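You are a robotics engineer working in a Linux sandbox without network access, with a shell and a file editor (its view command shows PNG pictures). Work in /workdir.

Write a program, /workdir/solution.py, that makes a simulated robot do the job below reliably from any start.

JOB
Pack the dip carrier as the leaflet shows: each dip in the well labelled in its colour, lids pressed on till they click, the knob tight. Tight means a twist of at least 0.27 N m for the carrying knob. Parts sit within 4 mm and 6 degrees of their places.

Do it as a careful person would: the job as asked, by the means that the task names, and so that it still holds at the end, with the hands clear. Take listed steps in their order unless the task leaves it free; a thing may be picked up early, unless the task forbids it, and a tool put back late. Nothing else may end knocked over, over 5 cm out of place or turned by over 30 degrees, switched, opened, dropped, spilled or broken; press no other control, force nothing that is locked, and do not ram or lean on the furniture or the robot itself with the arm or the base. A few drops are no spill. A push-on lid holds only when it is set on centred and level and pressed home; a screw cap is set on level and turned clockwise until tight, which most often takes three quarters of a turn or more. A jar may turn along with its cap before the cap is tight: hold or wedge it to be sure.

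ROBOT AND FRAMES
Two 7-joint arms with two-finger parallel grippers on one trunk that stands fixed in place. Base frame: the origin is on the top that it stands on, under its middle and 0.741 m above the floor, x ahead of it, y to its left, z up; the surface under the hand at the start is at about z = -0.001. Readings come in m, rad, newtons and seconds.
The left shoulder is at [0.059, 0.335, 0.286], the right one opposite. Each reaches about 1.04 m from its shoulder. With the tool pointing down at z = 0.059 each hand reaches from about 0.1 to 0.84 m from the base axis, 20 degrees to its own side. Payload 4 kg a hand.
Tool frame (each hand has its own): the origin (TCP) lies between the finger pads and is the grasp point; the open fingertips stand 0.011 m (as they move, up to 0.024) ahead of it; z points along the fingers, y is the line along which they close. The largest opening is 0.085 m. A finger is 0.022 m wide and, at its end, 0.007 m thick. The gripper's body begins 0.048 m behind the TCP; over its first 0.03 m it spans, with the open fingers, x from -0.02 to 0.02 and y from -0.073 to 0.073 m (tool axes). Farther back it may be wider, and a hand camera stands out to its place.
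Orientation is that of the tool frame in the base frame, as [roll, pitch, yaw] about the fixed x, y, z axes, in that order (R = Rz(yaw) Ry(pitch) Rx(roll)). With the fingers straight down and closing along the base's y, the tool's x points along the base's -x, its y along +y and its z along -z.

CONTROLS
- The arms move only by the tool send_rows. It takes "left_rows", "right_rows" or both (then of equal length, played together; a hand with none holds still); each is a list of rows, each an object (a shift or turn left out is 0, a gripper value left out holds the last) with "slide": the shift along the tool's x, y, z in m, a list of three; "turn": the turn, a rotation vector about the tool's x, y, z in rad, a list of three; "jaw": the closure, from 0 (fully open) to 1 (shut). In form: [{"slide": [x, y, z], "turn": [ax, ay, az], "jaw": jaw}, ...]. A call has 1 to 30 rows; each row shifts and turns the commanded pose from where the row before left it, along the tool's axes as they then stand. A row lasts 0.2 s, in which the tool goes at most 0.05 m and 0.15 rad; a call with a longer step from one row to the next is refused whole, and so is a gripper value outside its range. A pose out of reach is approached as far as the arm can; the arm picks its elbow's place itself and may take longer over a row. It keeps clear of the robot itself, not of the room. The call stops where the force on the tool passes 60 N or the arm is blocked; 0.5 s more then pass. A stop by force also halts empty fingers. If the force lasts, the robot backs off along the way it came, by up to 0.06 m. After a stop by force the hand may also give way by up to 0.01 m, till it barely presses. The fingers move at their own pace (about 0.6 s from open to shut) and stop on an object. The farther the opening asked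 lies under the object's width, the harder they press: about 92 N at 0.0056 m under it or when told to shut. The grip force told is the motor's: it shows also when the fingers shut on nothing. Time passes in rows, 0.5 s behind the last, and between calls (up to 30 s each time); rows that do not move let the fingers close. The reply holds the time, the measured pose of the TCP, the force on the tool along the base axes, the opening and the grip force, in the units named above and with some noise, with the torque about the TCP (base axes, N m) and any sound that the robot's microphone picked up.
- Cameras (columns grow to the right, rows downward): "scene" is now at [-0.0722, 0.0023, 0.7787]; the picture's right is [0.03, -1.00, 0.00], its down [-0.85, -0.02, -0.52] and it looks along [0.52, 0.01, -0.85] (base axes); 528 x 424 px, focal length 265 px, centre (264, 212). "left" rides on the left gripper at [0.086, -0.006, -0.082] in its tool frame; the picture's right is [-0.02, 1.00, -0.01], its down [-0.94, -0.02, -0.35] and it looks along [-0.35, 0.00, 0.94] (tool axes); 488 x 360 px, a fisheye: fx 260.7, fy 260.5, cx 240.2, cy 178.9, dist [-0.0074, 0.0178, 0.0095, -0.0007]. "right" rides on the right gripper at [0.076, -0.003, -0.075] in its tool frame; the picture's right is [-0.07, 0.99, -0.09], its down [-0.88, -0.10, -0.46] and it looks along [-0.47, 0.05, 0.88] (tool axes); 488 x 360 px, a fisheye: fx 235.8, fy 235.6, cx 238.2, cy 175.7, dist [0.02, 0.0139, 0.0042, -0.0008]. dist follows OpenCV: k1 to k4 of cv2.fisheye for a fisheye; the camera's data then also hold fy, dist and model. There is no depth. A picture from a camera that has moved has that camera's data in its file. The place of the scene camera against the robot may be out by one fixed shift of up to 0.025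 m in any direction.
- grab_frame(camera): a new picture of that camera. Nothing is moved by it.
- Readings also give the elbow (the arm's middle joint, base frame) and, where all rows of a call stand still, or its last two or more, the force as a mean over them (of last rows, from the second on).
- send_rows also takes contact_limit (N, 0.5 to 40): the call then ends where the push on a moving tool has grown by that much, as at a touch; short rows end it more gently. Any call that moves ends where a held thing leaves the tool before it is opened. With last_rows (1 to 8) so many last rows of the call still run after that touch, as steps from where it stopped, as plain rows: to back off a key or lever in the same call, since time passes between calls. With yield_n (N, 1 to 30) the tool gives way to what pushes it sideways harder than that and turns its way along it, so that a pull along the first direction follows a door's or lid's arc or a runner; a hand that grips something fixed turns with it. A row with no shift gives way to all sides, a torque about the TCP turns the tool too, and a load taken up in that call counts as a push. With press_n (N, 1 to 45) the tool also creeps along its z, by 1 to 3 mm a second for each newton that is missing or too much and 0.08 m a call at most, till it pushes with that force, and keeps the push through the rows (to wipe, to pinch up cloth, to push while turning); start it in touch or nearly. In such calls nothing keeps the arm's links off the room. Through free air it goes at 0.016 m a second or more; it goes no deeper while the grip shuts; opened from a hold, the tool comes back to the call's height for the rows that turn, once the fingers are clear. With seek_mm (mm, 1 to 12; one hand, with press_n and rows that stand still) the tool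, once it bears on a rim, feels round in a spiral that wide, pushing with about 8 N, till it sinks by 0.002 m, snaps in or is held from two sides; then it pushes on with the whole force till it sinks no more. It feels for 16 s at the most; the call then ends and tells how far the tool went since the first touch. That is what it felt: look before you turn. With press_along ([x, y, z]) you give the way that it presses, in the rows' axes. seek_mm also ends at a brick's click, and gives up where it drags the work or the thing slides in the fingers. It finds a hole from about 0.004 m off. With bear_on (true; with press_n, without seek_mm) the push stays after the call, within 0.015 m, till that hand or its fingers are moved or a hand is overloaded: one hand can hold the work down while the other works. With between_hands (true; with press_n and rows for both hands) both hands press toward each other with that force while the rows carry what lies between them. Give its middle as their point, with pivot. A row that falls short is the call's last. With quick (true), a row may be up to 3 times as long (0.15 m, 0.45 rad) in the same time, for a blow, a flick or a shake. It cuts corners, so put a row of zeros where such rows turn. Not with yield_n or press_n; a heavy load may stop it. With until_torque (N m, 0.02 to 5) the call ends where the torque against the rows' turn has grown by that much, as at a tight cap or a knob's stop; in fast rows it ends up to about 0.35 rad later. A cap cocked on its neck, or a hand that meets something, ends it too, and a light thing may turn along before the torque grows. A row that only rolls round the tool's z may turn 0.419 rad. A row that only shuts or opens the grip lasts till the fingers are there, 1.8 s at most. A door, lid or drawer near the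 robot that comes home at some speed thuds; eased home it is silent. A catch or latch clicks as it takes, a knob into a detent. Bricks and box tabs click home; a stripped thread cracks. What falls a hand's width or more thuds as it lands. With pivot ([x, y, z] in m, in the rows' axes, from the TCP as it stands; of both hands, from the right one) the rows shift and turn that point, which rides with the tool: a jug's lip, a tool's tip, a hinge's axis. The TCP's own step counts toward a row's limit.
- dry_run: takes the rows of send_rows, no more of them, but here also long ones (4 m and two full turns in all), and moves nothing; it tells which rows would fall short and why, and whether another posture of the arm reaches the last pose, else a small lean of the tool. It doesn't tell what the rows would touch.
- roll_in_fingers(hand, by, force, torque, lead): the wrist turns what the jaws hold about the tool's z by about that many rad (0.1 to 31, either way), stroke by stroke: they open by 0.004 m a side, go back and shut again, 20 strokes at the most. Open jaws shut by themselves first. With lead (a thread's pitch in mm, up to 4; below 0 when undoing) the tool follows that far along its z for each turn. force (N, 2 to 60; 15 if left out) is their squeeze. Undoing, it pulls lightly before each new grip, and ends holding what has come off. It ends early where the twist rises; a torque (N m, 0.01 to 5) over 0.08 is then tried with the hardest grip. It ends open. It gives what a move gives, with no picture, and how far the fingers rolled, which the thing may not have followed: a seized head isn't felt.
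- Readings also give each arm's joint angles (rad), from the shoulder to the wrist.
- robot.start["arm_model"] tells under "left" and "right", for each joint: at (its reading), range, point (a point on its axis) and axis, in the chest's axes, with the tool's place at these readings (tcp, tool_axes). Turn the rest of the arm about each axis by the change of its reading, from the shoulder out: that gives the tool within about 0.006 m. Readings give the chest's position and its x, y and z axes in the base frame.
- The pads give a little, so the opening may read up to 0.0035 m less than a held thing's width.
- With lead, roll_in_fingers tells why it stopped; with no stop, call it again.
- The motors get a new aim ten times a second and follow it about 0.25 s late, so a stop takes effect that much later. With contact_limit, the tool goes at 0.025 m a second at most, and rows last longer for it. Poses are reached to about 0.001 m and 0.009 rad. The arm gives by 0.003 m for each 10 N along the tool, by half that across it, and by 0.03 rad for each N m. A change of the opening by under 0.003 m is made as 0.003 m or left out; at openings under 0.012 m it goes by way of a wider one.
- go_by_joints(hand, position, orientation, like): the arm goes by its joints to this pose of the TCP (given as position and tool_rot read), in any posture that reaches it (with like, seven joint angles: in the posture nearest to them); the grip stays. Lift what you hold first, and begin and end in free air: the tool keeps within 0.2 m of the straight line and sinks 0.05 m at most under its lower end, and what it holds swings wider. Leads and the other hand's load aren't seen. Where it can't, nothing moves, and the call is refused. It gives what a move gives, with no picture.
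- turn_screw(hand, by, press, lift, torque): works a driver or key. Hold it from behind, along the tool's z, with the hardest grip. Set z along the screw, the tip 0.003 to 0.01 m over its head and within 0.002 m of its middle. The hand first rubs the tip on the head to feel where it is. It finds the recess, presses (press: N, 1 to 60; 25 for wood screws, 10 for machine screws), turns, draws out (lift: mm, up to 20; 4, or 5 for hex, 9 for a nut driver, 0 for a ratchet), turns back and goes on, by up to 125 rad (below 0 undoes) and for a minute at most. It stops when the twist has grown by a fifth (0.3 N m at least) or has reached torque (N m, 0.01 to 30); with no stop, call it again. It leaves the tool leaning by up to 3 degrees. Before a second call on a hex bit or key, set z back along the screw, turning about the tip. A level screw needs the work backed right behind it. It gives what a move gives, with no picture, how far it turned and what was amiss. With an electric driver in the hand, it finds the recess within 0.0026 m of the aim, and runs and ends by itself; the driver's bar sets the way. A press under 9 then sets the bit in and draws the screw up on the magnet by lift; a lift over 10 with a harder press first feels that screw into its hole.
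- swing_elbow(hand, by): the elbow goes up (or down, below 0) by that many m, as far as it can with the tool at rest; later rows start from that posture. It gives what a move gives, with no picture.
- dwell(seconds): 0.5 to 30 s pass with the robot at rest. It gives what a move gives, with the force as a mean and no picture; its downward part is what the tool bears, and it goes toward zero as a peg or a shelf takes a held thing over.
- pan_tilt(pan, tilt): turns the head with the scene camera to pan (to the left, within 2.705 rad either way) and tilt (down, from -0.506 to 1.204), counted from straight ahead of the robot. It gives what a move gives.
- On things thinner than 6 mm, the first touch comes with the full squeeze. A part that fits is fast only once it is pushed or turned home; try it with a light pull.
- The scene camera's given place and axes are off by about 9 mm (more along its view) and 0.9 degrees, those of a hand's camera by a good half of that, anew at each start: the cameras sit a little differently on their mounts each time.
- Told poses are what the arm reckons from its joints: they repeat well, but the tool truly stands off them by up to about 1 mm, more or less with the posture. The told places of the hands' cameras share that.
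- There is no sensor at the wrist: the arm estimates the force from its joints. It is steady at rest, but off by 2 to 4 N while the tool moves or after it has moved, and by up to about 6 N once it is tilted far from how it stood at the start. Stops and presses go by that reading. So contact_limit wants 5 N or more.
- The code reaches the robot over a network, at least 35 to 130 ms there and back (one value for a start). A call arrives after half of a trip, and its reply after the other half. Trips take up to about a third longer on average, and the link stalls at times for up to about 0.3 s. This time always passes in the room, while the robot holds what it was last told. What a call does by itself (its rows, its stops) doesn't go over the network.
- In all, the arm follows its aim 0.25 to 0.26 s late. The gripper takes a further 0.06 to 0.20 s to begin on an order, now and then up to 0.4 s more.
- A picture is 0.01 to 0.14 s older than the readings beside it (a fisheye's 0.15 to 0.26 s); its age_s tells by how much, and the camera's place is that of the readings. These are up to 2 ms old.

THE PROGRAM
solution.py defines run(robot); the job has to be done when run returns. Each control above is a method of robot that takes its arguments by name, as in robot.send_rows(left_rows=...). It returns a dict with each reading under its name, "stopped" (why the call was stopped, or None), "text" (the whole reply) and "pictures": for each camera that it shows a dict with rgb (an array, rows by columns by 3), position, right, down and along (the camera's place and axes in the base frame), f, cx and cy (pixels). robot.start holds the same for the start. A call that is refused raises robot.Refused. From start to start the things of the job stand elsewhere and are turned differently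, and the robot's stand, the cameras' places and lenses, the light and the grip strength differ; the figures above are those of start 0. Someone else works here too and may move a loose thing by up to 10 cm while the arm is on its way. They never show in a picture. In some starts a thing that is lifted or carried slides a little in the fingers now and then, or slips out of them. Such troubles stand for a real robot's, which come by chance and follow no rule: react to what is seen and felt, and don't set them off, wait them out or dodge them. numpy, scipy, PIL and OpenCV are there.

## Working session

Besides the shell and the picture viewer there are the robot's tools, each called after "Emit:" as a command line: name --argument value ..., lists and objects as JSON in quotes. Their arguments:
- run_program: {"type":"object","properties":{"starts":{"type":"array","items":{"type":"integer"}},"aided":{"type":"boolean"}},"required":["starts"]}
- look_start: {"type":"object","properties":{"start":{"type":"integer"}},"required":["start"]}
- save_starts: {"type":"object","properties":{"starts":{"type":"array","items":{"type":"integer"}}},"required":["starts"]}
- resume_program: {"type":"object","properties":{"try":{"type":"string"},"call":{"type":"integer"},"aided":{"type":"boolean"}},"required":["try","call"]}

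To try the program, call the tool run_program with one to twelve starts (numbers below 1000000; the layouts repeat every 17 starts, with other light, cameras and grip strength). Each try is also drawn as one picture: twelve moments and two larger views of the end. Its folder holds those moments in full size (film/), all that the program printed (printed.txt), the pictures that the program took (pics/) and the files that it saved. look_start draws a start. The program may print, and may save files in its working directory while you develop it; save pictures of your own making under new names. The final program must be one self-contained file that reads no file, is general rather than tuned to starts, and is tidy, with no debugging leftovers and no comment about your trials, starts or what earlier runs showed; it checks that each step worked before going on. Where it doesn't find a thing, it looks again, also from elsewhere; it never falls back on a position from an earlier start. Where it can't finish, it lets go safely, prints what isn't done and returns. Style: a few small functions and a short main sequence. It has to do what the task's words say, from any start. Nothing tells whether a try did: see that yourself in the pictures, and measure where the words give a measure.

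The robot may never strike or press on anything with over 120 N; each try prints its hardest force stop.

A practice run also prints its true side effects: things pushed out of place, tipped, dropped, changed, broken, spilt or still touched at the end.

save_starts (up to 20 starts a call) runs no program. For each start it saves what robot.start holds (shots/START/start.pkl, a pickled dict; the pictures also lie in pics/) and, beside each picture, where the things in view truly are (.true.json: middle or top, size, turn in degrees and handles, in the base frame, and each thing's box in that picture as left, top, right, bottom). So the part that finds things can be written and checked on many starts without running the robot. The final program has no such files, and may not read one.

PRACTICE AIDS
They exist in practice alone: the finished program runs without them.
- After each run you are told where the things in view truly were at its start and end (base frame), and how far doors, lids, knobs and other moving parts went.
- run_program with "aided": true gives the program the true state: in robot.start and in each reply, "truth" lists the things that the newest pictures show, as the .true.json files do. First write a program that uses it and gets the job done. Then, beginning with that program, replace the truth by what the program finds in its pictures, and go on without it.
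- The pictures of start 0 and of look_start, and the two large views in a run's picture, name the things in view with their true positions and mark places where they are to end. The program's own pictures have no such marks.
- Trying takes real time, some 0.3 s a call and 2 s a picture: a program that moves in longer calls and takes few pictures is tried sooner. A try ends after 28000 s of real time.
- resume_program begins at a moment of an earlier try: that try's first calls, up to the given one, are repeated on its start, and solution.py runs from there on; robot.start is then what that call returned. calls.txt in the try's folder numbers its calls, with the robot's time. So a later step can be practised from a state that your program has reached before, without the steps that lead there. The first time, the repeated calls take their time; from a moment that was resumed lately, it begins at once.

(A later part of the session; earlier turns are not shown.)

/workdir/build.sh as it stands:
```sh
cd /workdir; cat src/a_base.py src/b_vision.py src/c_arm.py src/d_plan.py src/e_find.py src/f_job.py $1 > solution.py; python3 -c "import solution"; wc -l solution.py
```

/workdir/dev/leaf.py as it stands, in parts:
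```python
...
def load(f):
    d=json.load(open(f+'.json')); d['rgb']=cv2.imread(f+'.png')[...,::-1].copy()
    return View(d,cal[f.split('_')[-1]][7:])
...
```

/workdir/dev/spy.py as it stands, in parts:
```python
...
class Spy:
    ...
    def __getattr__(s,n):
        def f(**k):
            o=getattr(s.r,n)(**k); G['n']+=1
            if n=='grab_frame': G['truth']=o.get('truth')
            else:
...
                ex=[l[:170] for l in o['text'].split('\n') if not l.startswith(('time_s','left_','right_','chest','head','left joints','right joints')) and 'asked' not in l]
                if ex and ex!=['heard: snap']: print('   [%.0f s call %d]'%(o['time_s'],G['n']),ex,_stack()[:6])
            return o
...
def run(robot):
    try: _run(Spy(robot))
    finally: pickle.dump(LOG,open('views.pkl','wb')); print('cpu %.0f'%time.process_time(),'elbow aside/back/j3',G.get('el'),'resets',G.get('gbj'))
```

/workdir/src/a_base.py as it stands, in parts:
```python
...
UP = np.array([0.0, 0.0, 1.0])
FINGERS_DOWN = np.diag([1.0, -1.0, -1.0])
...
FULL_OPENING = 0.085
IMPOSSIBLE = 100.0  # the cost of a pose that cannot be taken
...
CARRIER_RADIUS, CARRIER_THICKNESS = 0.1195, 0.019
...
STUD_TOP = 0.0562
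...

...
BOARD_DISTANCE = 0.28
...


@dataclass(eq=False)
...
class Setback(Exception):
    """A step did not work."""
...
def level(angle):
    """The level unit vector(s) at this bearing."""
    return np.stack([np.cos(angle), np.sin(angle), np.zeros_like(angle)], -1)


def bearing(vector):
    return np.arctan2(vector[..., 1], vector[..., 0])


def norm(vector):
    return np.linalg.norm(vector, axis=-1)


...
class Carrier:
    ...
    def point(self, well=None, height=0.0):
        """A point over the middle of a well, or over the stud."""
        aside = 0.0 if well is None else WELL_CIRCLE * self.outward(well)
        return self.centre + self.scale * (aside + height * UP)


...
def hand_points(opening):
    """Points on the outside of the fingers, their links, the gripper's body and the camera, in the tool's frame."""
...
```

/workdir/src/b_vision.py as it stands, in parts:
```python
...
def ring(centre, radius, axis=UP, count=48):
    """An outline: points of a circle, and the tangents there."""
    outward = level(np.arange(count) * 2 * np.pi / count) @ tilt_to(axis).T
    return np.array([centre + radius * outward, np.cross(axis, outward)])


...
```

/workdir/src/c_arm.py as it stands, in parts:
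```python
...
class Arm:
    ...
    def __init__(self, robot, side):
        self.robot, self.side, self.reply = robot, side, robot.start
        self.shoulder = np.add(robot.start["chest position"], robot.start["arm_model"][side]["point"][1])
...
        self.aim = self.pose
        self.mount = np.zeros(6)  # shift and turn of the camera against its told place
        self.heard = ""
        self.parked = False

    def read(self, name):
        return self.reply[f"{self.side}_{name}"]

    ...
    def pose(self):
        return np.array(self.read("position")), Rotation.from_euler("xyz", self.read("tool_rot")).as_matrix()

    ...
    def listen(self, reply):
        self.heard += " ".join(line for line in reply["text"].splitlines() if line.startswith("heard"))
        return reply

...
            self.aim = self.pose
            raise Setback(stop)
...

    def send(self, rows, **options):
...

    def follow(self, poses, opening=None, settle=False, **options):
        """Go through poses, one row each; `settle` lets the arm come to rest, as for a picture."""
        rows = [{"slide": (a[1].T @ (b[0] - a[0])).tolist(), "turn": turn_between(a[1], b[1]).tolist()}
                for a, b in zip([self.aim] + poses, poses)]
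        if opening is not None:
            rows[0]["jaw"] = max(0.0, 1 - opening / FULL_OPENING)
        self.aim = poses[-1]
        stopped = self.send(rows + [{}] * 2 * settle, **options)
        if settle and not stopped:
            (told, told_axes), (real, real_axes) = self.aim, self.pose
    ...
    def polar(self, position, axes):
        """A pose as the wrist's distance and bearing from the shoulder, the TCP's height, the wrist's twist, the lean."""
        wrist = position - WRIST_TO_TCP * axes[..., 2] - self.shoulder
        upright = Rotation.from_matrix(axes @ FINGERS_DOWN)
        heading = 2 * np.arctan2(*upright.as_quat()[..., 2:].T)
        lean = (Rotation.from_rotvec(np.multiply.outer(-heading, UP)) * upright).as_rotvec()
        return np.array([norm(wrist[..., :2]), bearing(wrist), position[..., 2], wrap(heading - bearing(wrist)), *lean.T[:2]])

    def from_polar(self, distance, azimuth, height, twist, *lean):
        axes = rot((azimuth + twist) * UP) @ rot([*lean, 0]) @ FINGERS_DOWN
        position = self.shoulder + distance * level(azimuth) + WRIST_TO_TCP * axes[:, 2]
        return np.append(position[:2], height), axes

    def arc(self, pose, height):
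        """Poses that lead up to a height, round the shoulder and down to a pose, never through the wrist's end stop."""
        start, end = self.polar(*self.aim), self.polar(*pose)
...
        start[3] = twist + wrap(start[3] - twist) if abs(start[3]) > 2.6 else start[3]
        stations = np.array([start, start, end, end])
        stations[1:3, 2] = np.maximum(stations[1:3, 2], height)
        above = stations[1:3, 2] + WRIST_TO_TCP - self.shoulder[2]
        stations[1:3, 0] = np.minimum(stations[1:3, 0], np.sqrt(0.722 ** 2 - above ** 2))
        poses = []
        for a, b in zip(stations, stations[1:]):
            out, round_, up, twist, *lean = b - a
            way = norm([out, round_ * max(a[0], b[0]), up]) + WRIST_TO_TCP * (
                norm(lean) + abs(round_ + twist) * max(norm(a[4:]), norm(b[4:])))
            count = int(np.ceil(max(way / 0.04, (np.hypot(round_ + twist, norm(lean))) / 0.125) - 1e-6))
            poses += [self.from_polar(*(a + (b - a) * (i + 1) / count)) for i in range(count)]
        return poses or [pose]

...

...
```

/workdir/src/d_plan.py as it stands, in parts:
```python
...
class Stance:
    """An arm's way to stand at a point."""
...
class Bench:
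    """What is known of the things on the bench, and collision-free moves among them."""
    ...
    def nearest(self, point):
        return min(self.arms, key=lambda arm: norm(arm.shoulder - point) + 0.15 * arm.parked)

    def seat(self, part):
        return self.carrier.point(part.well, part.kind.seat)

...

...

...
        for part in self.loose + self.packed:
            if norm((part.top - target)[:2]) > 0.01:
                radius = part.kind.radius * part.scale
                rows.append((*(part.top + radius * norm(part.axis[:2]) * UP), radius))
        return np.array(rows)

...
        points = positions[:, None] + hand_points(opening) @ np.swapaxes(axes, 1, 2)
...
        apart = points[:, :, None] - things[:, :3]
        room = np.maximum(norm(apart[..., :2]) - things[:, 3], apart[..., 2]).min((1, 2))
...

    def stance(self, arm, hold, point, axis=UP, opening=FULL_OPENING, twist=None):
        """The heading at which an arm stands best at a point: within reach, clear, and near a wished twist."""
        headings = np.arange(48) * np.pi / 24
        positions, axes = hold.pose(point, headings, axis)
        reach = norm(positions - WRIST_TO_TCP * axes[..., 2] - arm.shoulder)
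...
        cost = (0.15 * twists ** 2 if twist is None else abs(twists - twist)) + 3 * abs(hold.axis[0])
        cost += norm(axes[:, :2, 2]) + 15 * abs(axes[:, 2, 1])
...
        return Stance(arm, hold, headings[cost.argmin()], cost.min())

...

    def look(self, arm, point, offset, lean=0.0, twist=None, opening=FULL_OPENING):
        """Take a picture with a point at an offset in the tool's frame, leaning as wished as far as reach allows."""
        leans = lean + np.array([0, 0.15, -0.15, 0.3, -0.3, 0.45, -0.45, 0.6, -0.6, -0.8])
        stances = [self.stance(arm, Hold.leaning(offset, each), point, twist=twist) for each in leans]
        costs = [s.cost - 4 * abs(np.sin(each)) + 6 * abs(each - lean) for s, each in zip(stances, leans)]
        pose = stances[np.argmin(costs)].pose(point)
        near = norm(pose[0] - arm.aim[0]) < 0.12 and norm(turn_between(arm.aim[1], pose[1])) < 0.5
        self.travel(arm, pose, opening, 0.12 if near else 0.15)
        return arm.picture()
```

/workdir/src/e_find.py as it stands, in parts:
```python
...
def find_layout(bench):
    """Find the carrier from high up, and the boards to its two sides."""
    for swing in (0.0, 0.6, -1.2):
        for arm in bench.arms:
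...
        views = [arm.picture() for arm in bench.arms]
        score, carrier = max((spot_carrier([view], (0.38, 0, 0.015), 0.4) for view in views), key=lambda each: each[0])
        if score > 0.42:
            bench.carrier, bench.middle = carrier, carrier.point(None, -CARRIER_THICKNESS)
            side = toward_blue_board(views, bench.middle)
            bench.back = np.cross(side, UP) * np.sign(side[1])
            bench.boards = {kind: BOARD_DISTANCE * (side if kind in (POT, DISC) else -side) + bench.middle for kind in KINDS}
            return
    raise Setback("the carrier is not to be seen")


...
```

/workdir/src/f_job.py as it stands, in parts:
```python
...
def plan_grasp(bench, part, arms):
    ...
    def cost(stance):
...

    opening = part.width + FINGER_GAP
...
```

```bash
cd /workdir; python3 - <<'E'
import re
def sub(f,a,b):
    s=open(f).read(); assert s.count(a)==1,(f,a,s.count(a)); open(f,'w').write(s.replace(a,b))
sub('src/a_base.py','WRIST_TO_TCP = 0.31\n','UPPER_ARM, FOREARM, WRIST_TO_TCP = 0.421, 0.314, 0.31\n')
sub('src/a_base.py','''BOARD_DISTANCE = 0.28  # from the carrier to the middle of either board
''','''
# The bench, from the middle of the layout.
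BOARD_DISTANCE = 0.28
ROOM_BEHIND, ROOM_ASIDE = 0.34, 0.72  # short of the walls
''')
f='src/c_arm.py'
sub(f,'''        self.shoulder = np.add(robot.start["chest position"], robot.start["arm_model"][side]["point"][1])
''','''        self.shoulder = np.add(robot.start["chest position"], robot.start["arm_model"][side]["point"][1])
        self.sense = robot.start["arm_model"][side]["axis"][0][2]  # which way the first and the last joint count
''')
sub(f,'''        twist = self.read("joint angles")[6] * (-1 if self.side == "left" else 1)
''','''        twist = self.sense * self.read("joint angles")[6]
''')
sub(f,'''        return poses or [pose]
''','''        return poses or [pose]

    def sweep(self, poses, opening=None):
        """Follow a long way in stretches, between which the elbow is brought up again: it tends to sag aside."""
        for first in range(0, len(poses), 10):
            joints, (position, axes) = self.read("joint angles"), self.aim
            if abs(joints[2]) > 0.5 and position[2] > 0.115:
                upright = [float(self.sense * self.polar(position, axes)[1]), joints[1], 0.0, *joints[3:]]
                self.check(self.robot.go_by_joints(hand=self.side, position=position.tolist(), like=upright,
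                                                   orientation=Rotation.from_matrix(axes).as_euler("xyz").tolist()))
            self.follow(poses[first:first + 10], opening, settle=first + 10 >= len(poses))

    def elbow(self, wrist):
        """Where the raised elbow stands for some places of the wrist."""
        reach = norm(wrist - self.shoulder)
        slope = np.arcsin((wrist - self.shoulder)[:, 2] / reach)
        slope += np.arccos(np.clip((UPPER_ARM ** 2 + reach ** 2 - FOREARM ** 2) / (2 * UPPER_ARM * reach), -1, 1))
        return self.shoulder + UPPER_ARM * (np.cos(slope)[:, None] * level(bearing(wrist - self.shoulder)) + np.outer(np.sin(slope), UP))
''')
sub(f,'''    def send(self, rows, **options):
        """Play rows. Returns whether a limit among the options ended them; any other stop is a setback."""
        for first in range(0, len(rows), 30):
            self.reply = self.listen(self.robot.send_rows(**{f"{self.side}_rows": rows[first:first + 30]}, **options))
            lines = self.reply["text"].splitlines()
            stop = self.reply["stopped"] or next((line for line in lines if "out of reach" in line), None)
            if stop and "asked" in stop:
                return True
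            if stop:
                self.aim = self.pose
                raise Setback(stop)
        return False
''','''    def check(self, reply):
        """Take a move's reply. Returns whether a limit that was asked for ended it; any other stop is a setback."""
        self.reply = self.listen(reply)
        stop = reply["stopped"] or next((line for line in reply["text"].splitlines() if "out of reach" in line), None)
        if stop and "asked" not in stop:
            self.aim = self.pose
            raise Setback(stop)
        return bool(stop)

    def send(self, rows, **options):
        return any(self.check(self.robot.send_rows(**{f"{self.side}_rows": rows[first:first + 30]}, **options))
                   for first in range(0, len(rows), 30))
''')
f='src/d_plan.py'
s=open(f).read()
a=s.index('    def obstacles(self'); b=s.index('    def look(self')
s=s[:a]+'''    def other(self, arm):
        return self.arms[arm is self.arms[0]]

    def obstacles(self, arm, target):
        """Upright cylinders as rows of x, y, top and radius: the robot, the carrier, and all parts but those at the target."""
        carrier, other = self.carrier, self.other(arm)
        rows = [(0, 0, 1, 0.07), (*arm.shoulder, 0.05), (*other.shoulder[:2], 1, 0.1)] + [(*other.aim[0][:2], 1, 0.1)] * other.parked
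        rows += [(*carrier.centre, CARRIER_RADIUS * carrier.scale), (*carrier.point(None, STUD_TOP), 0.006)]
        for part in self.loose + self.packed:
            if norm((part.top - target)[:2]) > 0.01:
                radius = part.kind.radius * part.scale
                rows.append((*(part.top + radius * norm(part.axis[:2]) * UP), radius))
        return np.array(rows)

    def clearance(self, arm, positions, axes, opening, target):
        """For each tool pose, the room toward things on the bench, and toward the leaning leaflet and the walls."""
        points = positions[:, None] + hand_points(opening) @ np.swapaxes(axes, 1, 2)
        things = self.obstacles(arm, target)
        apart = points[:, :, None] - things[:, :3]
        room = np.maximum(norm(apart[..., :2]) - things[:, 3], apart[..., 2]).min((1, 2))
        elbows = arm.elbow(positions - WRIST_TO_TCP * axes[..., 2])[:, None] + ring(0, 0.05, count=8)[0]
        points = np.concatenate([points, elbows], 1) - self.middle
        aside, behind = abs(points @ np.cross(UP, self.back)), points @ self.back
        limit = np.minimum(0.158 + 0.53 * points[..., 2] + np.clip(aside - 0.26, 0, 0.06), ROOM_BEHIND)
        return room, np.minimum(limit - behind, ROOM_ASIDE - aside).min(1)

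    def stance(self, arm, hold, point, axis=UP, opening=FULL_OPENING, twist=None):
        """The heading at which an arm stands best at a point: within reach, clear, and near a wished twist."""
        headings = np.arange(48) * np.pi / 24
        positions, axes = hold.pose(point, headings, axis)
        reach = norm(positions - WRIST_TO_TCP * axes[..., 2] - arm.shoulder)
        distance, azimuth, _, twists, *_ = arm.polar(positions, axes)
        room, room_around = self.clearance(arm, positions, axes, opening, point)
        cost = (0.15 * twists ** 2 if twist is None else abs(twists - twist)) + 3 * abs(hold.axis[0])
        cost += norm(axes[:, :2, 2]) + 15 * abs(axes[:, 2, 1])
        cost += 300 * np.maximum(0.012 - room, 0) + 100 * np.maximum(0.03 - room_around, 0)
        cost += 40 * np.maximum(0.28 - reach, 0) + 40 * np.maximum(reach - 0.69, 0) + 20 * np.maximum(0.22 - distance, 0)
        cost += IMPOSSIBLE * ((reach < 0.255) | (reach > 0.712) | (distance < 0.12) | (abs(azimuth) > 2.2) | (abs(twists) > 2.5))
        cost += IMPOSSIBLE * ((room < 0) | (room_around < -0.01))
        return Stance(arm, hold, headings[cost.argmin()], cost.min())

    def travel(self, arm, pose, opening=None, height=0.15):
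        """Take a hand to a pose by way of a height, or higher where that is needed to pass the leaflet."""
        if not self.other(arm).parked:
            self.park(self.other(arm))
        arm.parked = False
        for extra in (0, 0.04, 0.08, 0.14):
            path = arm.arc(pose, height + extra)
            _, room = self.clearance(arm, *map(np.array, zip(arm.aim, *path)), FULL_OPENING, pose[0])
            if room.min() >= min(0.02, room[0], room[-1]):
                break
        arm.sweep(path, opening)

    def park(self, arm):
        """Fold an arm high up, and swing it as far from the carrier as the room to either side allows."""
        centre = self.carrier.centre
        azimuths = bearing(centre - arm.shoulder) + np.outer([-1, 1], np.linspace(0, 2.4, 17))
        poses = [arm.from_polar(0.23, azimuth, 0.4, 0, 0, 0) for azimuth in azimuths.ravel()]
        positions, axes = map(np.array, zip(*poses))
        room = np.minimum(*self.clearance(arm, positions, axes, FULL_OPENING, centre)).reshape(2, -1)
        allowed = np.minimum.accumulate(room, 1) >= min(0.06, room[0, 0] - 0.005)
        outward = norm((positions - centre)[:, :2]) + 0.3 * norm((positions - self.other(arm).shoulder)[:, :2])
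        arm.sweep(arm.arc(poses[np.argmax(outward * allowed.ravel())], 0.26))
        arm.parked = True

'''+s[b:]
open(f,'w').write(s)
sub('src/e_find.py','''            arm.follow(arm.arc(arm.from_polar(0.2, arm.polar(*arm.aim)[1] + swing, 0.34, 0, 0, -0.4), 0.32), settle=True)''',
'''            arm.sweep(arm.arc(arm.from_polar(0.22, arm.polar(*arm.aim)[1] + swing, 0.34, 0, 0, -0.36), 0.32))''')
sub('src/f_job.py','''        return stance.cost + stance.arm.parked + bench.stance(stance.arm, stance.hold, bench.seat(part), UP, opening).cost
''','''        across = stance.arm is not bench.nearest(part.top)
        return stance.cost + 8 * across + bench.stance(stance.arm, stance.hold, bench.seat(part), UP, opening).cost
''')
sub('dev/spy.py','''                G['t']=o['time_s']
''','''                G['t']=o['time_s']; B=G.get('B'); G['gbj']=G.get('gbj',0)+(n=='go_by_joints')
                if B and B.back is not None:
                    for h in('left','right'):
                        e=o[h+'_elbow']-B.middle; G['el']=np.maximum(G.get('el',0),[abs(e@np.cross(UP,B.back)),e@B.back,abs(o[h+'_joint angles'][2])])
''')
sub('dev/spy.py',"print('cpu %.0f'%time.process_time())","print('cpu %.0f'%time.process_time(),'elbow aside/back/j3',G.get('el'),'resets',G.get('gbj'))")
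E
sh build.sh dev/spy.py
cat > dev/t12.py <<'E'
import sys,pickle,json,glob,types; sys.path.insert(0,'/workdir')
exec(''.join(open(f).read() for f in sorted(glob.glob('/workdir/src/*.py'))))
np.set_printoptions(precision=2,suppress=True,linewidth=200)
for s in range(17):
    T=[]
    for k in (s,s+17,s+34):
        t=json.load(open(f'/workdir/shots/{k}/pics/000_scene.true.json'))['things']; T+=t
    g=lambda n:np.array([t['centre'] for t in T if t['name'].endswith(n)])
    c=g('carrier')[0]*(1,1,0)+(0,0,0.015); side=g(' dip').mean(0)-g('dip lid').mean(0); side[2]=0; side/=norm(side)
    B=Bench(types.SimpleNamespace(start=pickle.load(open(f'/workdir/shots/{s}/start.pkl','rb'))))
    B.carrier=Carrier(c,0,1); B.middle=c*(1,1,0); B.back=np.cross(side,UP); out=[]
    for a in B.arms:
        def sw(p,o=None,a=a): a.aim=p[-1]
        a.sweep=sw; B.park(a); a.parked=False; r=B.clearance(a,a.aim[0][None],a.aim[1][None],.085,c)
        out.append('%s az %4.0f (to carrier %4.0f) d %.2f room %.2f %.2f'%(a.side,np.degrees(a.polar(*a.aim)[1]),np.degrees(bearing(c-a.shoulder)),norm((a.aim[0]-c)[:2]),r[0][0],r[1][0]))
    print(s,c[:2],'rot %3.0f'%np.degrees(bearing(B.back)),*out)
E
python3 dev/t12.py
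```

```text
1165 solution.py
0 [0.4  0.03] rot   2 left az   95 (to carrier  -42) d 0.65 room 0.17 0.07 right az  -56 (to carrier   47) d 0.59 room 0.17 0.06
1 [0.41 0.12] rot  -2 left az  106 (to carrier  -32) d 0.61 room 0.17 0.18 right az  -25 (to carrier   52) d 0.57 room 0.17 0.08
2 [0.26 0.03] rot   2 left az   81 (to carrier  -57) d 0.56 room 0.17 0.07 right az  -51 (to carrier   61) d 0.54 room 0.17 0.07
3 [0.35 0.03] rot  11 left az   65 (to carrier  -47) d 0.55 room 0.17 0.07 right az  -86 (to carrier   52) d 0.65 room 0.17 0.08
4 [0.38 0.03] rot   6 left az   69 (to carrier  -43) d 0.57 room 0.17 0.07 right az  -63 (to carrier   49) d 0.61 room 0.17 0.06
5 [0.41 0.02] rot  -2 left az   96 (to carrier  -42) d 0.66 room 0.17 0.08 right az  -49 (to carrier   45) d 0.57 room 0.17 0.08
6 [ 0.4  -0.03] rot   2 left az   48 (to carrier  -47) d 0.57 room 0.17 0.07 right az  -96 (to carrier   41) d 0.65 room 0.17 0.09
7 [0.42 0.1 ] rot   1 left az  105 (to carrier  -33) d 0.62 room 0.17 0.15 right az  -27 (to carrier   51) d 0.56 room 0.17 0.09
8 [0.41 0.04] rot   7 left az   72 (to carrier  -39) d 0.58 room 0.17 0.07 right az  -56 (to carrier   47) d 0.61 room 0.17 0.07
9 [ 0.4  -0.09] rot  51 left az  -17 (to carrier  -52) d 0.38 room 0.17 0.05 right az -102 (to carrier   36) d 0.61 room 0.17 0.53
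10 [ 0.39 -0.01] rot   3 left az   57 (to carrier  -46) d 0.58 room 0.17 0.06 right az  -93 (to carrier   44) d 0.65 room 0.17 0.08
11 [0.42 0.13] rot  12 left az  108 (to carrier  -30) d 0.61 room 0.17 0.11 right az  -34 (to carrier   52) d 0.61 room 0.17 0.07
12 [0.39 0.23] rot  -6 left az  120 (to carrier  -18) d 0.54 room 0.17 0.35 right az  -18 (to carrier   60) d 0.64 room 0.17 0.00
13 [ 0.42 -0.11] rot  47 left az   -8 (to carrier  -51) d 0.43 room 0.17 0.03 right az -105 (to carrier   33) d 0.61 room 0.17 0.52
14 [0.39 0.04] rot   6 left az   79 (to carrier  -42) d 0.59 room 0.17 0.06 right az  -54 (to carrier   49) d 0.60 room 0.17 0.07
15 [ 0.4  -0.02] rot   6 left az   48 (to carrier  -46) d 0.56 room 0.17 0.07 right az  -95 (to carrier   43) d 0.65 room 0.17 0.11
16 [ 0.33 -0.06] rot  -3 left az   38 (to carrier  -56) d 0.55 room 0.17 0.08 right az  -93 (to carrier   45) d 0.58 room 0.17 0.10
```

```bash
cd /workdir; cat > dev/ed.py <<'E'
def sub(f,a,b):
    f='/workdir/'+f; s=open(f).read(); assert s.count(a)==1,(f,a,s.count(a)); open(f,'w').write(s.replace(a,b))
def between(f,a,b,new):
    f='/workdir/'+f; s=open(f).read(); i=s.index(a); j=s.index(b,i+1) if b else len(s); open(f,'w').write(s[:i]+new+s[j:])
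E
python3 - <<'E'
exec(open('/workdir/dev/ed.py').read())
between('src/d_plan.py','        room = np.minimum(*self.clearance(arm, positions, axes, FULL_OPENING, centre))','        arm.parked = True','''        room = np.minimum(*self.clearance(arm, positions, axes, FULL_OPENING, centre))
        barred = np.minimum.accumulate(room.reshape(2, -1), 1).ravel() < min(0.02, room[0] - 0.005)
        apart = norm((positions - centre)[:, :2]) + 0.3 * norm((positions - self.other(arm).shoulder)[:, :2])
        arm.sweep(arm.arc(poses[np.argmax(apart + 4 * np.minimum(room, 0.06) - IMPOSSIBLE * barred)], 0.26))
''')
E
sh build.sh dev/spy.py; python3 dev/t12.py | sed -n '10p;13,14p'
```

```text
1165 solution.py
9 [ 0.4  -0.09] rot  51 left az  -17 (to carrier  -52) d 0.38 room 0.17 0.05 right az -102 (to carrier   36) d 0.61 room 0.17 0.53
12 [0.39 0.23] rot  -6 left az  120 (to carrier  -18) d 0.54 room 0.17 0.35 right az   -1 (to carrier   60) d 0.57 room 0.17 0.07
13 [ 0.42 -0.11] rot  47 left az   -8 (to carrier  -51) d 0.43 room 0.17 0.03 right az -105 (to carrier   33) d 0.61 room 0.17 0.52
```

Emit:
run_program --starts '[19,21,30,29]' --aided true

```text
start 19: the program ran to its end; ended at 1067 s after 643 calls; force stops 0; side effects: none; picture: runs/019_start19/film.png
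truly, at the start (base frame, m): dip carrier middle [0.262, 0.026, 0.038], turned -81.0 degrees; barbecue dip middle [0.154, 0.282, 0.026], turned 153.0 degrees; garlic dip middle [0.24, 0.308, 0.026], turned 89.0 degrees; chili dip middle [0.268, 0.233, 0.026], turned 83.0 degrees; mustard dip middle [0.182, 0.237, 0.026], turned 26.0 degrees; herb dip middle [0.178, 0.362, 0.026], turned -44.0 degrees; curry dip middle [0.387, 0.386, 0.026], turned -102.0 degrees; keeper disc middle [0.363, 0.257, 0.015], turned 23.0 degrees; dip lid middle [0.213, -0.18, 0.012], turned 132.0 degrees; dip lid middle [0.214, -0.253, 0.012], turned -11.0 degrees; dip lid middle [0.173, -0.359, 0.009], turned 34.0 degrees; dip lid middle [0.329, -0.168, 0.012], turned 23.0 degrees; dip lid middle [0.287, -0.232, 0.012], turned -14.0 degrees; dip lid middle [0.302, -0.372, 0.012], turned -139.0 degrees; carrying knob middle [0.375, -0.257, 0.028], turned 35.0 degrees; dip leaflet middle [0.533, 0.03, 0.13], turned -88.0 degrees
truly, at the end (base frame, m): dip carrier middle [0.263, 0.027, 0.038], turned -81.0 degrees; barbecue dip middle [0.188, 0.016, 0.023], turned 86.0 degrees; garlic dip middle [0.237, -0.044, 0.023], turned -23.0 degrees; chili dip middle [0.311, -0.034, 0.023], turned 53.0 degrees; mustard dip middle [0.338, 0.038, 0.023], turned -63.0 degrees; herb dip middle [0.29, 0.098, 0.023], turned 152.0 degrees; curry dip middle [0.215, 0.088, 0.023], turned 102.0 degrees; keeper disc middle [0.263, 0.026, 0.056], turned 120.0 degrees; dip lid middle [0.338, 0.038, 0.041], turned 155.0 degrees; dip lid middle [0.215, 0.088, 0.041], turned 18.0 degrees; dip lid middle [0.29, 0.098, 0.041], turned 169.0 degrees; dip lid middle [0.311, -0.034, 0.041], turned 60.0 degrees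; dip lid middle [0.237, -0.044, 0.041], turned -66.0 degrees; dip lid middle [0.188, 0.016, 0.041], turned -20.0 degrees; carrying knob middle [0.263, 0.027, 0.086], turned 143.0 degrees; dip leaflet middle [0.533, 0.03, 0.13], turned -88.0 degrees
 pressed [-4.6, -7.8, 37.4]
[621 c407 v76] lid well 2 right [ 0.2147 -0.253   0.0175] tilt 0.0 lean -0.3 cost 2.7 dip lid err [0.7 0.  0.2] tilt 0
     grip -0.4 mm 17.2 N
     inhand [ 0.1 -0.1  0.3] deg [ 0.4 -2.  -0.1] before: err [0.2 0.5 0. ] tilt 0 after: err [-0.   0.4 -0.3] tilt 0
     seated True contact 0.2 [ 0.4  0.1 -1.3] 4.0 dip lid err [-0.8 -0.2 -0.6] tilt 0
     pressed [-1.1, -5.7, 26.7]
[667 c440 v81] lid well 1 right [ 0.1727 -0.359   0.0147] tilt 11.2 lean -0.7 cost 6.2 dip lid err [0.7 0.4 0.5] tilt 13
     grip 0.1 mm 15.9 N
     inhand [0.1 0.  1.3] deg [-0.2  3.   0.2] before: err [0.1 0.3 0.5] tilt 2 after: err [ 0.5  0.2 -0.5] tilt 2
     seated True contact -1.1 [-1.2  0.  -0.3] 1.8 dip lid err [ 0.2 -0.3  0.4] tilt 0
     pressed [-3.9, -5.3, 35.3]
[740 c486 v86] keeper disc well None left [0.3635 0.2561 0.022 ] tilt 0.0 lean 0.0 cost 2.1 keeper  err [ 0.5 -0.9 -1.5] tilt 0
     grip -0.1 mm 22.3 N
     inhand [ 0.1  0.2 -0.4] deg [0.1 0.1 0. ] before: err [ 0.3 -1.4 -1.7] tilt 0 after: err [ 0.2 -1.5 -1.3] tilt 0
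     seated True contact -0.6 [-0.2  0.5 -0.3] 0.4 keeper  err [-0.5 -1.6 -1. ] tilt 0
[785 c515 v91] knob well None right [ 0.3753 -0.2567  0.0492] tilt 0.0 lean 0.0 cost 0.0 carryin err [ 0.3  0.3 -0.2] tilt 0
     grip -0.5 mm 27.9 N
     inhand [-0.2  0.3  0.4] deg [0.1 0.7 0. ] before: err [-0.1  0.9  0.6] tilt 0 after: err [0.2 0.8 0.2] tilt 0
     seated True contact 0.5 [-0.  -0.2  0.4] 0.4 carryin err [-0.2  0.2 -0.6] tilt 0
[827 c543 v96] knob well None left [0.2627 0.0257 0.1145] tilt 0.0 lean 0.0 cost 0.1 carryin err [-0.3 -1.3 -1.9] tilt 0
     stroke inf ([-3.3, 5.3, 17.1], -0.01) [0.2626 0.0257 0.1146]
     stroke inf ([-0.7, 2.9, 15.7], 0.05) [0.2628 0.0259 0.1151]
     stroke inf ([-3.1, 4.3, 18.8], 0.05) [0.2627 0.0261 0.1151]
     stroke inf ([-2.9, 3.3, 18.4], 0.12) [0.2625 0.0253 0.1152]
     stroke inf ([1.8, 0.4, 16.3], 0.16) [0.2633 0.0256 0.1152]
     stroke inf ([-4.2, 1.5, 16.5], 0.21) [0.263  0.0252 0.1148]
     stroke inf ([-1.0, 1.5, 17.3], 0.26) [0.2628 0.0255 0.1149]
     stroke inf ([-3.5, 0.1, 17.6], 0.07) [0.2628 0.0259 0.1154]
     stroke 2.37 ([1.8, -2.3, -1.4], 0.02) [0.263 0.026 0.107]
     stroke inf ([-0.5, 6.3, 25.6], -0.08) [0.263  0.026  0.1073]
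     stroke 3.57 ([0.2, 1.3, 3.5], 0.0) [0.263  0.0255 0.1068]
     stroke 0.04 ([-3.1, 0.0, -1.9], 0.19) [0.2629 0.0256 0.1067]
The carrier is packed and its knob is tight.
cpu 43 elbow aside/back/j3 [0.3778 0.1153 1.204 ] resets 24

start 21: the program ran to its end; ended at 1131 s after 651 calls; force stops 0; side effects: none; picture: runs/019_start21/film.png
truly, at the start (base frame, m): dip carrier middle [0.384, 0.032, 0.031], turned 103.0 degrees; barbecue dip middle [0.233, 0.413, 0.015], turned 52.0 degrees; garlic dip middle [0.412, 0.356, 0.019], turned -66.0 degrees; chili dip middle [0.253, 0.211, 0.019], turned 88.0 degrees; mustard dip middle [0.23, 0.319, 0.019], turned -37.0 degrees; herb dip middle [0.363, 0.213, 0.019], turned -111.0 degrees; curry dip middle [0.345, 0.439, 0.01], turned 119.0 degrees; keeper disc middle [0.455, 0.266, 0.009], turned 104.0 degrees; dip lid middle [0.397, -0.385, 0.002], turned -96.0 degrees; dip lid middle [0.287, -0.28, 0.006], turned -105.0 degrees; dip lid middle [0.293, -0.362, 0.006], turned -108.0 degrees; dip lid middle [0.371, -0.198, 0.006], turned -156.0 degrees; dip lid middle [0.506, -0.313, 0.006], turned -174.0 degrees; dip lid middle [0.376, -0.298, 0.006], turned 62.0 degrees; carrying knob middle [0.455, -0.204, 0.021], turned 28.0 degrees; dip pot board middle [0.359, 0.3, -0.004], turned -83.0 degrees
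truly, at the end (base frame, m): dip carrier middle [0.384, 0.032, 0.031], turned 104.0 degrees; barbecue dip middle [0.454, 0.049, 0.016], turned -86.0 degrees; garlic dip middle [0.406, 0.102, 0.016], turned -96.0 degrees; chili dip middle [0.332, 0.085, 0.016], turned 85.0 degrees; mustard dip middle [0.313, 0.014, 0.016], turned -126.0 degrees; herb dip middle [0.364, -0.04, 0.016], turned -140.0 degrees; curry dip middle [0.435, -0.022, 0.016], turned 59.0 degrees; keeper disc middle [0.385, 0.032, 0.047], turned 112.0 degrees; dip lid middle [0.454, 0.049, 0.033], turned 70.0 degrees; dip lid middle [0.332, 0.085, 0.033], turned -57.0 degrees; dip lid middle [0.406, 0.102, 0.033], turned -100.0 degrees; dip lid middle [0.364, -0.04, 0.033], turned -170.0 degrees; dip lid middle [0.435, -0.022, 0.033], turned -144.0 degrees; dip lid middle [0.313, 0.014, 0.033], turned 130.0 degrees; carrying knob middle [0.384, 0.032, 0.076], turned 24.0 degrees; dip leaflet middle [0.628, 0.056, 0.124], turned -84.0 degrees
  0.6] tilt 0
     inhand [-0.   0.3 -0.3] deg [-0.5  3.9  0.1] before: err [ 0.1 -0.4  0.5] tilt 1 after: err [ 0.6 -0.3  0.8] tilt 1
     seated True contact 1.6 [-1.   1.7 -0.3] 2.1 dip lid err [ 0.3 -0.   0.5] tilt 0
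     pressed [-1.2, -5.6, 27.2]
[690 c437 v90] lid well 1 right [ 0.2931 -0.3632  0.0116] tilt 0.0 lean -0.1 cost 1.4 dip lid err [ 0.1 -1.2  0.5] tilt 0
     grip -0.3 mm 21.1 N
     inhand [0. 0. 0.] deg [0. 0. 0.] before: err [-0.   0.2  0.1] tilt 0 after: err [-0.   0.2  0.1] tilt 0
     seated True contact -0.0 [ 1.3  0.2 -0.9] 2.9 dip lid err [-0.3  0.2 -0.2] tilt 0
     pressed [-1.7, -3.0, 19.8]
[752 c474 v95] keeper disc well None left [0.4538 0.2663 0.0177] tilt 0.0 lean 0.0 cost 0.1 keeper  err [-1.2  0.3  0.5] tilt 0
     grip 0.2 mm 30.1 N
     inhand [ 0.   0.4 -0.4] deg [-0.   0.6 -0. ] before: err [-0.6  0.6  0.1] tilt 0 after: err [-0.8  0.3  0.5] tilt 0
     seated True contact -0.0 [ 0.7 -0.1  0.1] 0.4 keeper  err [-0.2  0.3  0.9] tilt 0
[803 c506 v100] knob well None right [ 0.4547 -0.2044  0.0407] tilt 0.0 lean 0.0 cost 0.0 carryin err [-0.3 -0.4 -0.7] tilt 0
     grip 0.1 mm 23.5 N
     inhand [-0.4  0.3 -0.9] deg [-0.2  0.4 -0. ] before: err [ 0.2  0.1 -0.5] tilt 0 after: err [ 0.3 -0.3  0.3] tilt 0
     seated True contact 0.7 [-0.2  0.2 -0.8] 0.8 carryin err [ 0.3  0.2 -1.7] tilt 0
[854 c537 v105] knob well None left [0.384  0.032  0.1053] tilt 0.0 lean 0.0 cost 0.1 carryin err [ 0.  -0.  -0.2] tilt 0
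     stroke inf ([-2.7, 3.1, 14.4], -0.06) [0.3836 0.0326 0.1062]
     stroke 3.53 ([-1.2, -2.4, 0.4], -0.05) [0.3834 0.0318 0.1046]
     stroke inf ([-6.5, 5.2, 25.5], -0.08) [0.3839 0.0319 0.1048]
     stroke inf ([-1.2, 4.9, 19.4], -0.01) [0.3836 0.032  0.1047]
     stroke inf ([-1.8, 2.6, 14.8], -0.02) [0.3833 0.032  0.1049]
     stroke inf ([-2.8, 5.6, 15.3], -0.05) [0.3838 0.0324 0.1047]
     stroke 0.27 ([-0.3, -1.5, -1.2], -0.02) [0.3836 0.0316 0.1014]
     stroke inf ([-7.9, 5.5, 26.1], -0.02) [0.3842 0.0319 0.1019]
     stroke inf ([-3.7, 2.5, 12.9], 0.01) [0.3844 0.032  0.1015]
     stroke inf ([-2.3, 2.5, 12.9], -0.03) [0.3838 0.0314 0.1015]
     stroke inf ([-2.0, 2.7, 14.7], -0.11) [0.3838 0.0322 0.102 ]
     stroke inf ([-3.8, 2.6, 17.1], -0.09) [0.3843 0.0318 0.1018]
     stroke 2.77 ([-0.9, 1.3, -0.5], -0.28) [0.384  0.0323 0.0972]
     stroke 0.21 ([-1.8, 0.7, -0.7], -0.31) [0.3845 0.0323 0.0974]
The carrier is packed and its knob is tight.
cpu 49 elbow aside/back/j3 [0.4725 0.0224 1.312 ] resets 22

start 30: the program ran to its end; ended at 826 s after 559 calls; force stops 0; side effects: none; picture: runs/019_start30/film.png
truly, at the start (base frame, m): dip carrier middle [0.419, -0.108, 0.034], turned -48.0 degrees; barbecue dip middle [0.282, 0.001, 0.022], turned 19.0 degrees; garlic dip middle [0.225, 0.156, 0.022], turned 105.0 degrees; chili dip middle [0.195, -0.028, 0.022], turned 28.0 degrees; mustard dip middle [0.274, 0.218, 0.022], turned 178.0 degrees; herb dip middle [0.108, 0.048, 0.022], turned 38.0 degrees; curry dip middle [0.059, 0.11, 0.012], turned 162.0 degrees; keeper disc middle [0.327, 0.11, 0.012], turned -145.0 degrees; dip lid middle [0.526, -0.368, 0.009], turned -128.0 degrees; dip lid middle [0.741, -0.21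, -0.002], turned -121.0 degrees; dip lid middle [0.643, -0.451, 0.006], turned -138.0 degrees; dip lid middle [0.545, -0.228, 0.009], turned -154.0 degrees; dip lid middle [0.621, -0.327, 0.009], turned 137.0 degrees; dip lid middle [0.736, -0.382, -0.002], turned -75.0 degrees; carrying knob middle [0.604, -0.177, 0.025], turned 104.0 degrees; dip lid board middle [0.601, -0.319, -0.002], turned -43.0 degrees
truly, at the end (base frame, m): dip carrier middle [0.419, -0.108, 0.034], turned -48.0 degrees; barbecue dip middle [0.362, -0.157, 0.018], turned -19.0 degrees; garlic dip middle [0.432, -0.181, 0.018], turned 104.0 degrees; chili dip middle [0.491, -0.131, 0.018], turned -18.0 degrees; mustard dip middle [0.476, -0.056, 0.018], turned 132.0 degrees; herb dip middle [0.403, -0.033, 0.018], turned -7.0 degrees; curry dip middle [0.347, -0.083, 0.018], turned 35.0 degrees; keeper disc middle [0.327, 0.11, 0.012], turned -145.0 degrees; dip lid middle [0.432, -0.181, 0.036], turned -98.0 degrees; dip lid middle [0.741, -0.21, -0.002], turned -121.0 degrees; dip lid middle [0.643, -0.451, 0.006], turned -139.0 degrees; dip lid middle [0.476, -0.056, 0.036], turned -102.0 degrees; dip lid middle [0.491, -0.131, 0.036], turned -171.0 degrees; dip lid middle [0.741, -0.373, -0.002], turned -73.0 degrees; carrying knob middle [0.603, -0.177, 0.025], turned 104.0 degrees; dip lid board middle [0.601, -0.318, -0.002], turned -43.0 degrees
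1056,  0.014 ]), yaw=np.float64(0.719189430533385), scale=np.float64(1.0732886939689716))
survey v94 [ 0.5857 -0.491 ] [('lid', (741, -207, 4), 0.75, 2.5), ('kno', (604, -176, 44), 0.72, 1.2), ('lid', (739, -375, 4), 0.73, 1.9), ('lid', (645, -450, 10), 0.56, 16.7)]
[641 c427 v96] lid well 3 right [ 0.7396 -0.3756  0.0053] tilt 0.0 lean 0.1 cost 1.2 dip lid err [0.6 1.4 2. ] tilt 0
     grip 2.5 mm 2.1 N
     inhand [0. 0. 0.] deg [0. 0. 0.] before: err [-111.8   42.7   57. ] tilt 0 after: err [-111.8   42.7   57. ] tilt 0
Looking again, since the lid is not seen on its seat.
carrier Carrier(centre=array([ 0.4186, -0.106 ,  0.014 ]), yaw=np.float64(0.719189430533385), scale=np.float64(1.0732886939689716))
survey v104 [ 0.3628 -0.1563] [('lid', (741, -207, 4), 0.75, 2.5), ('lid', (645, -450, 10), 0.56, 16.7), ('lid', (363, -151, 24), 0.44, 17.9), ('kno', (604, -176, 45), 0.65, 1.3)]
Looking again, since parts have been moved.
carrier Carrier(centre=array([ 0.4186, -0.106 ,  0.0139]), yaw=np.float64(0.719189430533385), scale=np.float64(1.0732886939689716))
survey v111 [ 0.5853 -0.4908] [('lid', (741, -207, 4), 0.75, 2.5), ('kno', (604, -176, 45), 0.65, 1.3), ('lid', (741, -378, 3), 0.68, 2.3), ('lid', (645, -450, 11), 0.67, 17.4)]
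[723 c481 v113] lid well 3 right [ 0.7402 -0.3783  0.0051] tilt 0.0 lean 0.1 cost 1.2 dip lid err [0.2 1.7 1.9] tilt 0
Looking again, since the fingers closed on no lid.
carrier Carrier(centre=array([ 0.4188, -0.1061,  0.0138]), yaw=np.float64(0.719189430533385), scale=np.float64(1.0732886939689716))
survey v119 [ 0.7392 -0.3783] [('lid', (741, -207, 4), 0.73, 2.0), ('lid', (741, -373, 4), 0.48, 1.9), ('lid', (645, -450, 12), 0.44, 16.6), ('kno', (602, -175, 45), 0.53, 1.1)]
[780 c527 v121] lid well 3 right [ 0.7417 -0.3741  0.0056] tilt 0.0 lean 0.1 cost 1.2 dip lid err [0.7 1.9 2.4] tilt 0
     grip 2.0 mm 3.1 N
     inhand [0. 0. 0.] deg [0. 0. 0.] before: err [-112.2   41.7   56.6] tilt 0 after: err [-112.2   41.7   56.6] tilt 0
Looking again, since the lid is not seen on its seat.
carrier Carrier(centre=array([ 0.4187, -0.1059,  0.014 ]), yaw=np.float64(0.719189430533385), scale=np.float64(1.0732886939689716))
survey v129 [ 0.3627 -0.1563] [('lid', (741, -207, 4), 0.73, 2.0), ('lid', (645, -450, 12), 0.44, 16.6), ('lid', (404, -29, 26), 0.41, 1.0), ('kno', (603, -175, 45), 0.63, 0.6)]
Stopped, since parts have been moved. Not done: 3 x lid, 1 x keeper disc, 1 x knob.
cpu 73 elbow aside/back/j3 [0.6566 0.1866 0.672 ] resets 10

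start 29: the program ran to its end; ended at 987 s after 620 calls; force stops 0; side effects: none; picture: runs/019_start29/film.png
truly, at the start (base frame, m): dip carrier middle [0.394, 0.228, 0.038], turned -4.0 degrees; barbecue dip middle [0.412, 0.603, 0.027], turned 51.0 degrees; garlic dip middle [0.317, 0.415, 0.027], turned -35.0 degrees; chili dip middle [0.324, 0.532, 0.027], turned 165.0 degrees; mustard dip middle [0.416, 0.529, 0.027], turned -147.0 degrees; herb dip middle [0.542, 0.569, 0.027], turned -109.0 degrees; curry dip middle [0.398, 0.421, 0.027], turned 171.0 degrees; keeper disc middle [0.534, 0.452, 0.017], turned -155.0 degrees; dip lid middle [0.286, 0.047, 0.014], turned 47.0 degrees; dip lid middle [0.276, -0.038, 0.014], turned -144.0 degrees; dip lid middle [0.275, -0.13, 0.014], turned 50.0 degrees; dip lid middle [0.39, 0.016, 0.014], turned -62.0 degrees; dip lid middle [0.339, -0.159, 0.014], turned 1.0 degrees; dip lid middle [0.483, -0.15, 0.014], turned -102.0 degrees; carrying knob middle [0.482, -0.085, 0.029], turned -167.0 degrees; dip lid board middle [0.408, -0.053, 0.004], turned -95.0 degrees
truly, at the end (base frame, m): dip carrier middle [0.396, 0.231, 0.038], turned -3.0 degrees; barbecue dip middle [0.392, 0.158, 0.023], turned -46.0 degrees; garlic dip middle [0.457, 0.189, 0.023], turned -71.0 degrees; chili dip middle [0.461, 0.263, 0.023], turned 129.0 degrees; mustard dip middle [0.4, 0.303, 0.023], turned 139.0 degrees; herb dip middle [0.334, 0.27, 0.023], turned 170.0 degrees; curry dip middle [0.329, 0.198, 0.023], turned 126.0 degrees; keeper disc middle [0.396, 0.231, 0.054], turned 41.0 degrees; dip lid middle [0.4, 0.303, 0.04], turned -12.0 degrees; dip lid middle [0.329, 0.198, 0.04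], turned -128.0 degrees; dip lid middle [0.334, 0.27, 0.04], turned 104.0 degrees; dip lid middle [0.392, 0.158, 0.04], turned -38.0 degrees; dip lid middle [0.461, 0.263, 0.04], turned 100.0 degrees; dip lid middle [0.457, 0.189, 0.04], turned -78.0 degrees; carrying knob middle [0.396, 0.231, 0.083], turned -179.0 degrees; dip lid board middle [0.408, -0.053, 0.004], turned -95.0 degrees
g [-0.1  2.7  0. ] before: err [-0.7 -0.1  1.2] tilt 0 after: err [-0.4  0.2 -0.2] tilt 0
     seated True contact -0.3 [ 0.7  0.7 -1.2] 2.7 dip lid err [-0.3 -0.4 -0.1] tilt 0
     pressed [-4.1, -7.8, 33.6]
[616 c416 v89] lid well 0 right [ 0.3394 -0.1593  0.0202] tilt 0.0 lean 0.1 cost 2.0 dip lid err [ 0.4 -0.3  1.1] tilt 0
     grip 0.1 mm 16.0 N
     inhand [-0.2  0.3 -0.1] deg [-0.8  3.1 -0.1] before: err [-0.6  0.4  1. ] tilt 0 after: err [-0.4  0.7  1.1] tilt 0
     seated True contact 0.8 [-0.4 -0.6  0.3] 2.5 dip lid err [-0.2  0.7  1.2] tilt 0
     pressed [-4.4, -8.1, 41.4]
[669 c453 v94] lid well 1 right [0.2854 0.0475 0.0207] tilt 0.0 lean 0.1 cost 2.5 dip lid err [-0.6  0.5  1.6] tilt 0
     grip -0.2 mm 18.9 N
     inhand [ 0.1  0.2 -0.7] deg [-0.2  0.5 -0. ] before: err [-0.3 -0.2  1.5] tilt 0 after: err [-0.2 -0.4  2.2] tilt 0
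     seated True contact 1.1 [ 1.1  0.7 -1.7] 3.4 dip lid err [-0.7 -0.1 -0.7] tilt 0
     pressed [-4.1, -5.6, 23.3]
[733 c494 v99] keeper disc well None left [0.534  0.4519 0.0259] tilt 0.0 lean 0.0 cost 2.6 keeper  err [ 0.  -0.1  0.7] tilt 0
     grip 0.1 mm 35.8 N
     inhand [ 0.3 -0.3  0.2] deg [ 0.2  0.4 -0. ] before: err [-0.1 -0.7  0.1] tilt 0 after: err [ 0.3 -0.4 -0. ] tilt 0
     seated True contact 0.0 [-0.2  0.1  0.6] 0.3 keeper  err [0.4 0.3 1.1] tilt 0
[767 c518 v104] knob well None left [ 0.4822 -0.0846  0.0498] tilt 0.0 lean 0.0 cost 0.0 carryin err [0.2 0.4 0.4] tilt 0
     grip 0.1 mm 16.6 N
     inhand [-0.2 -0.3  0.1] deg [ 0.5  0.3 -0. ] before: err [-0.4 -0.6 -0. ] tilt 1 after: err [-0.4 -0.1 -0.1] tilt 1
     seated True contact -1.9 [ 0.4 -0.3 -2.3] 1.2 carryin err [ 1.   0.6 -1.2] tilt 0
[799 c542 v109] knob well None left [0.3954 0.2296 0.109 ] tilt 0.0 lean 0.0 cost 0.0 carryin err [ 0.4  0.6 -1.4] tilt 0
     stroke inf ([-4.6, 2.5, 18.3], 0.16) [0.3949 0.2292 0.1105]
     stroke inf ([-5.2, -2.0, 16.8], 0.12) [0.3952 0.2303 0.1105]
     stroke inf ([-1.7, 4.0, 20.6], 0.13) [0.3953 0.2301 0.1104]
     stroke inf ([-2.9, 1.9, 17.6], 0.11) [0.3954 0.2302 0.1106]
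     stroke inf ([-3.7, 2.3, 15.0], 0.17) [0.3953 0.2304 0.1104]
     stroke inf ([-2.9, 2.9, 18.3], 0.15) [0.3945 0.2301 0.1103]
     stroke inf ([-2.7, 3.5, 17.5], 0.09) [0.3953 0.2302 0.1101]
     stroke 0.38 ([-1.4, 1.6, -0.2], 0.13) [0.396  0.2292 0.1039]
     stroke 0.27 ([-1.3, 0.9, 0.6], -0.01) [0.3965 0.2292 0.1036]
The carrier is packed and its knob is tight.
cpu 53 elbow aside/back/j3 [0.6459 0.     1.285 ] resets 11
```

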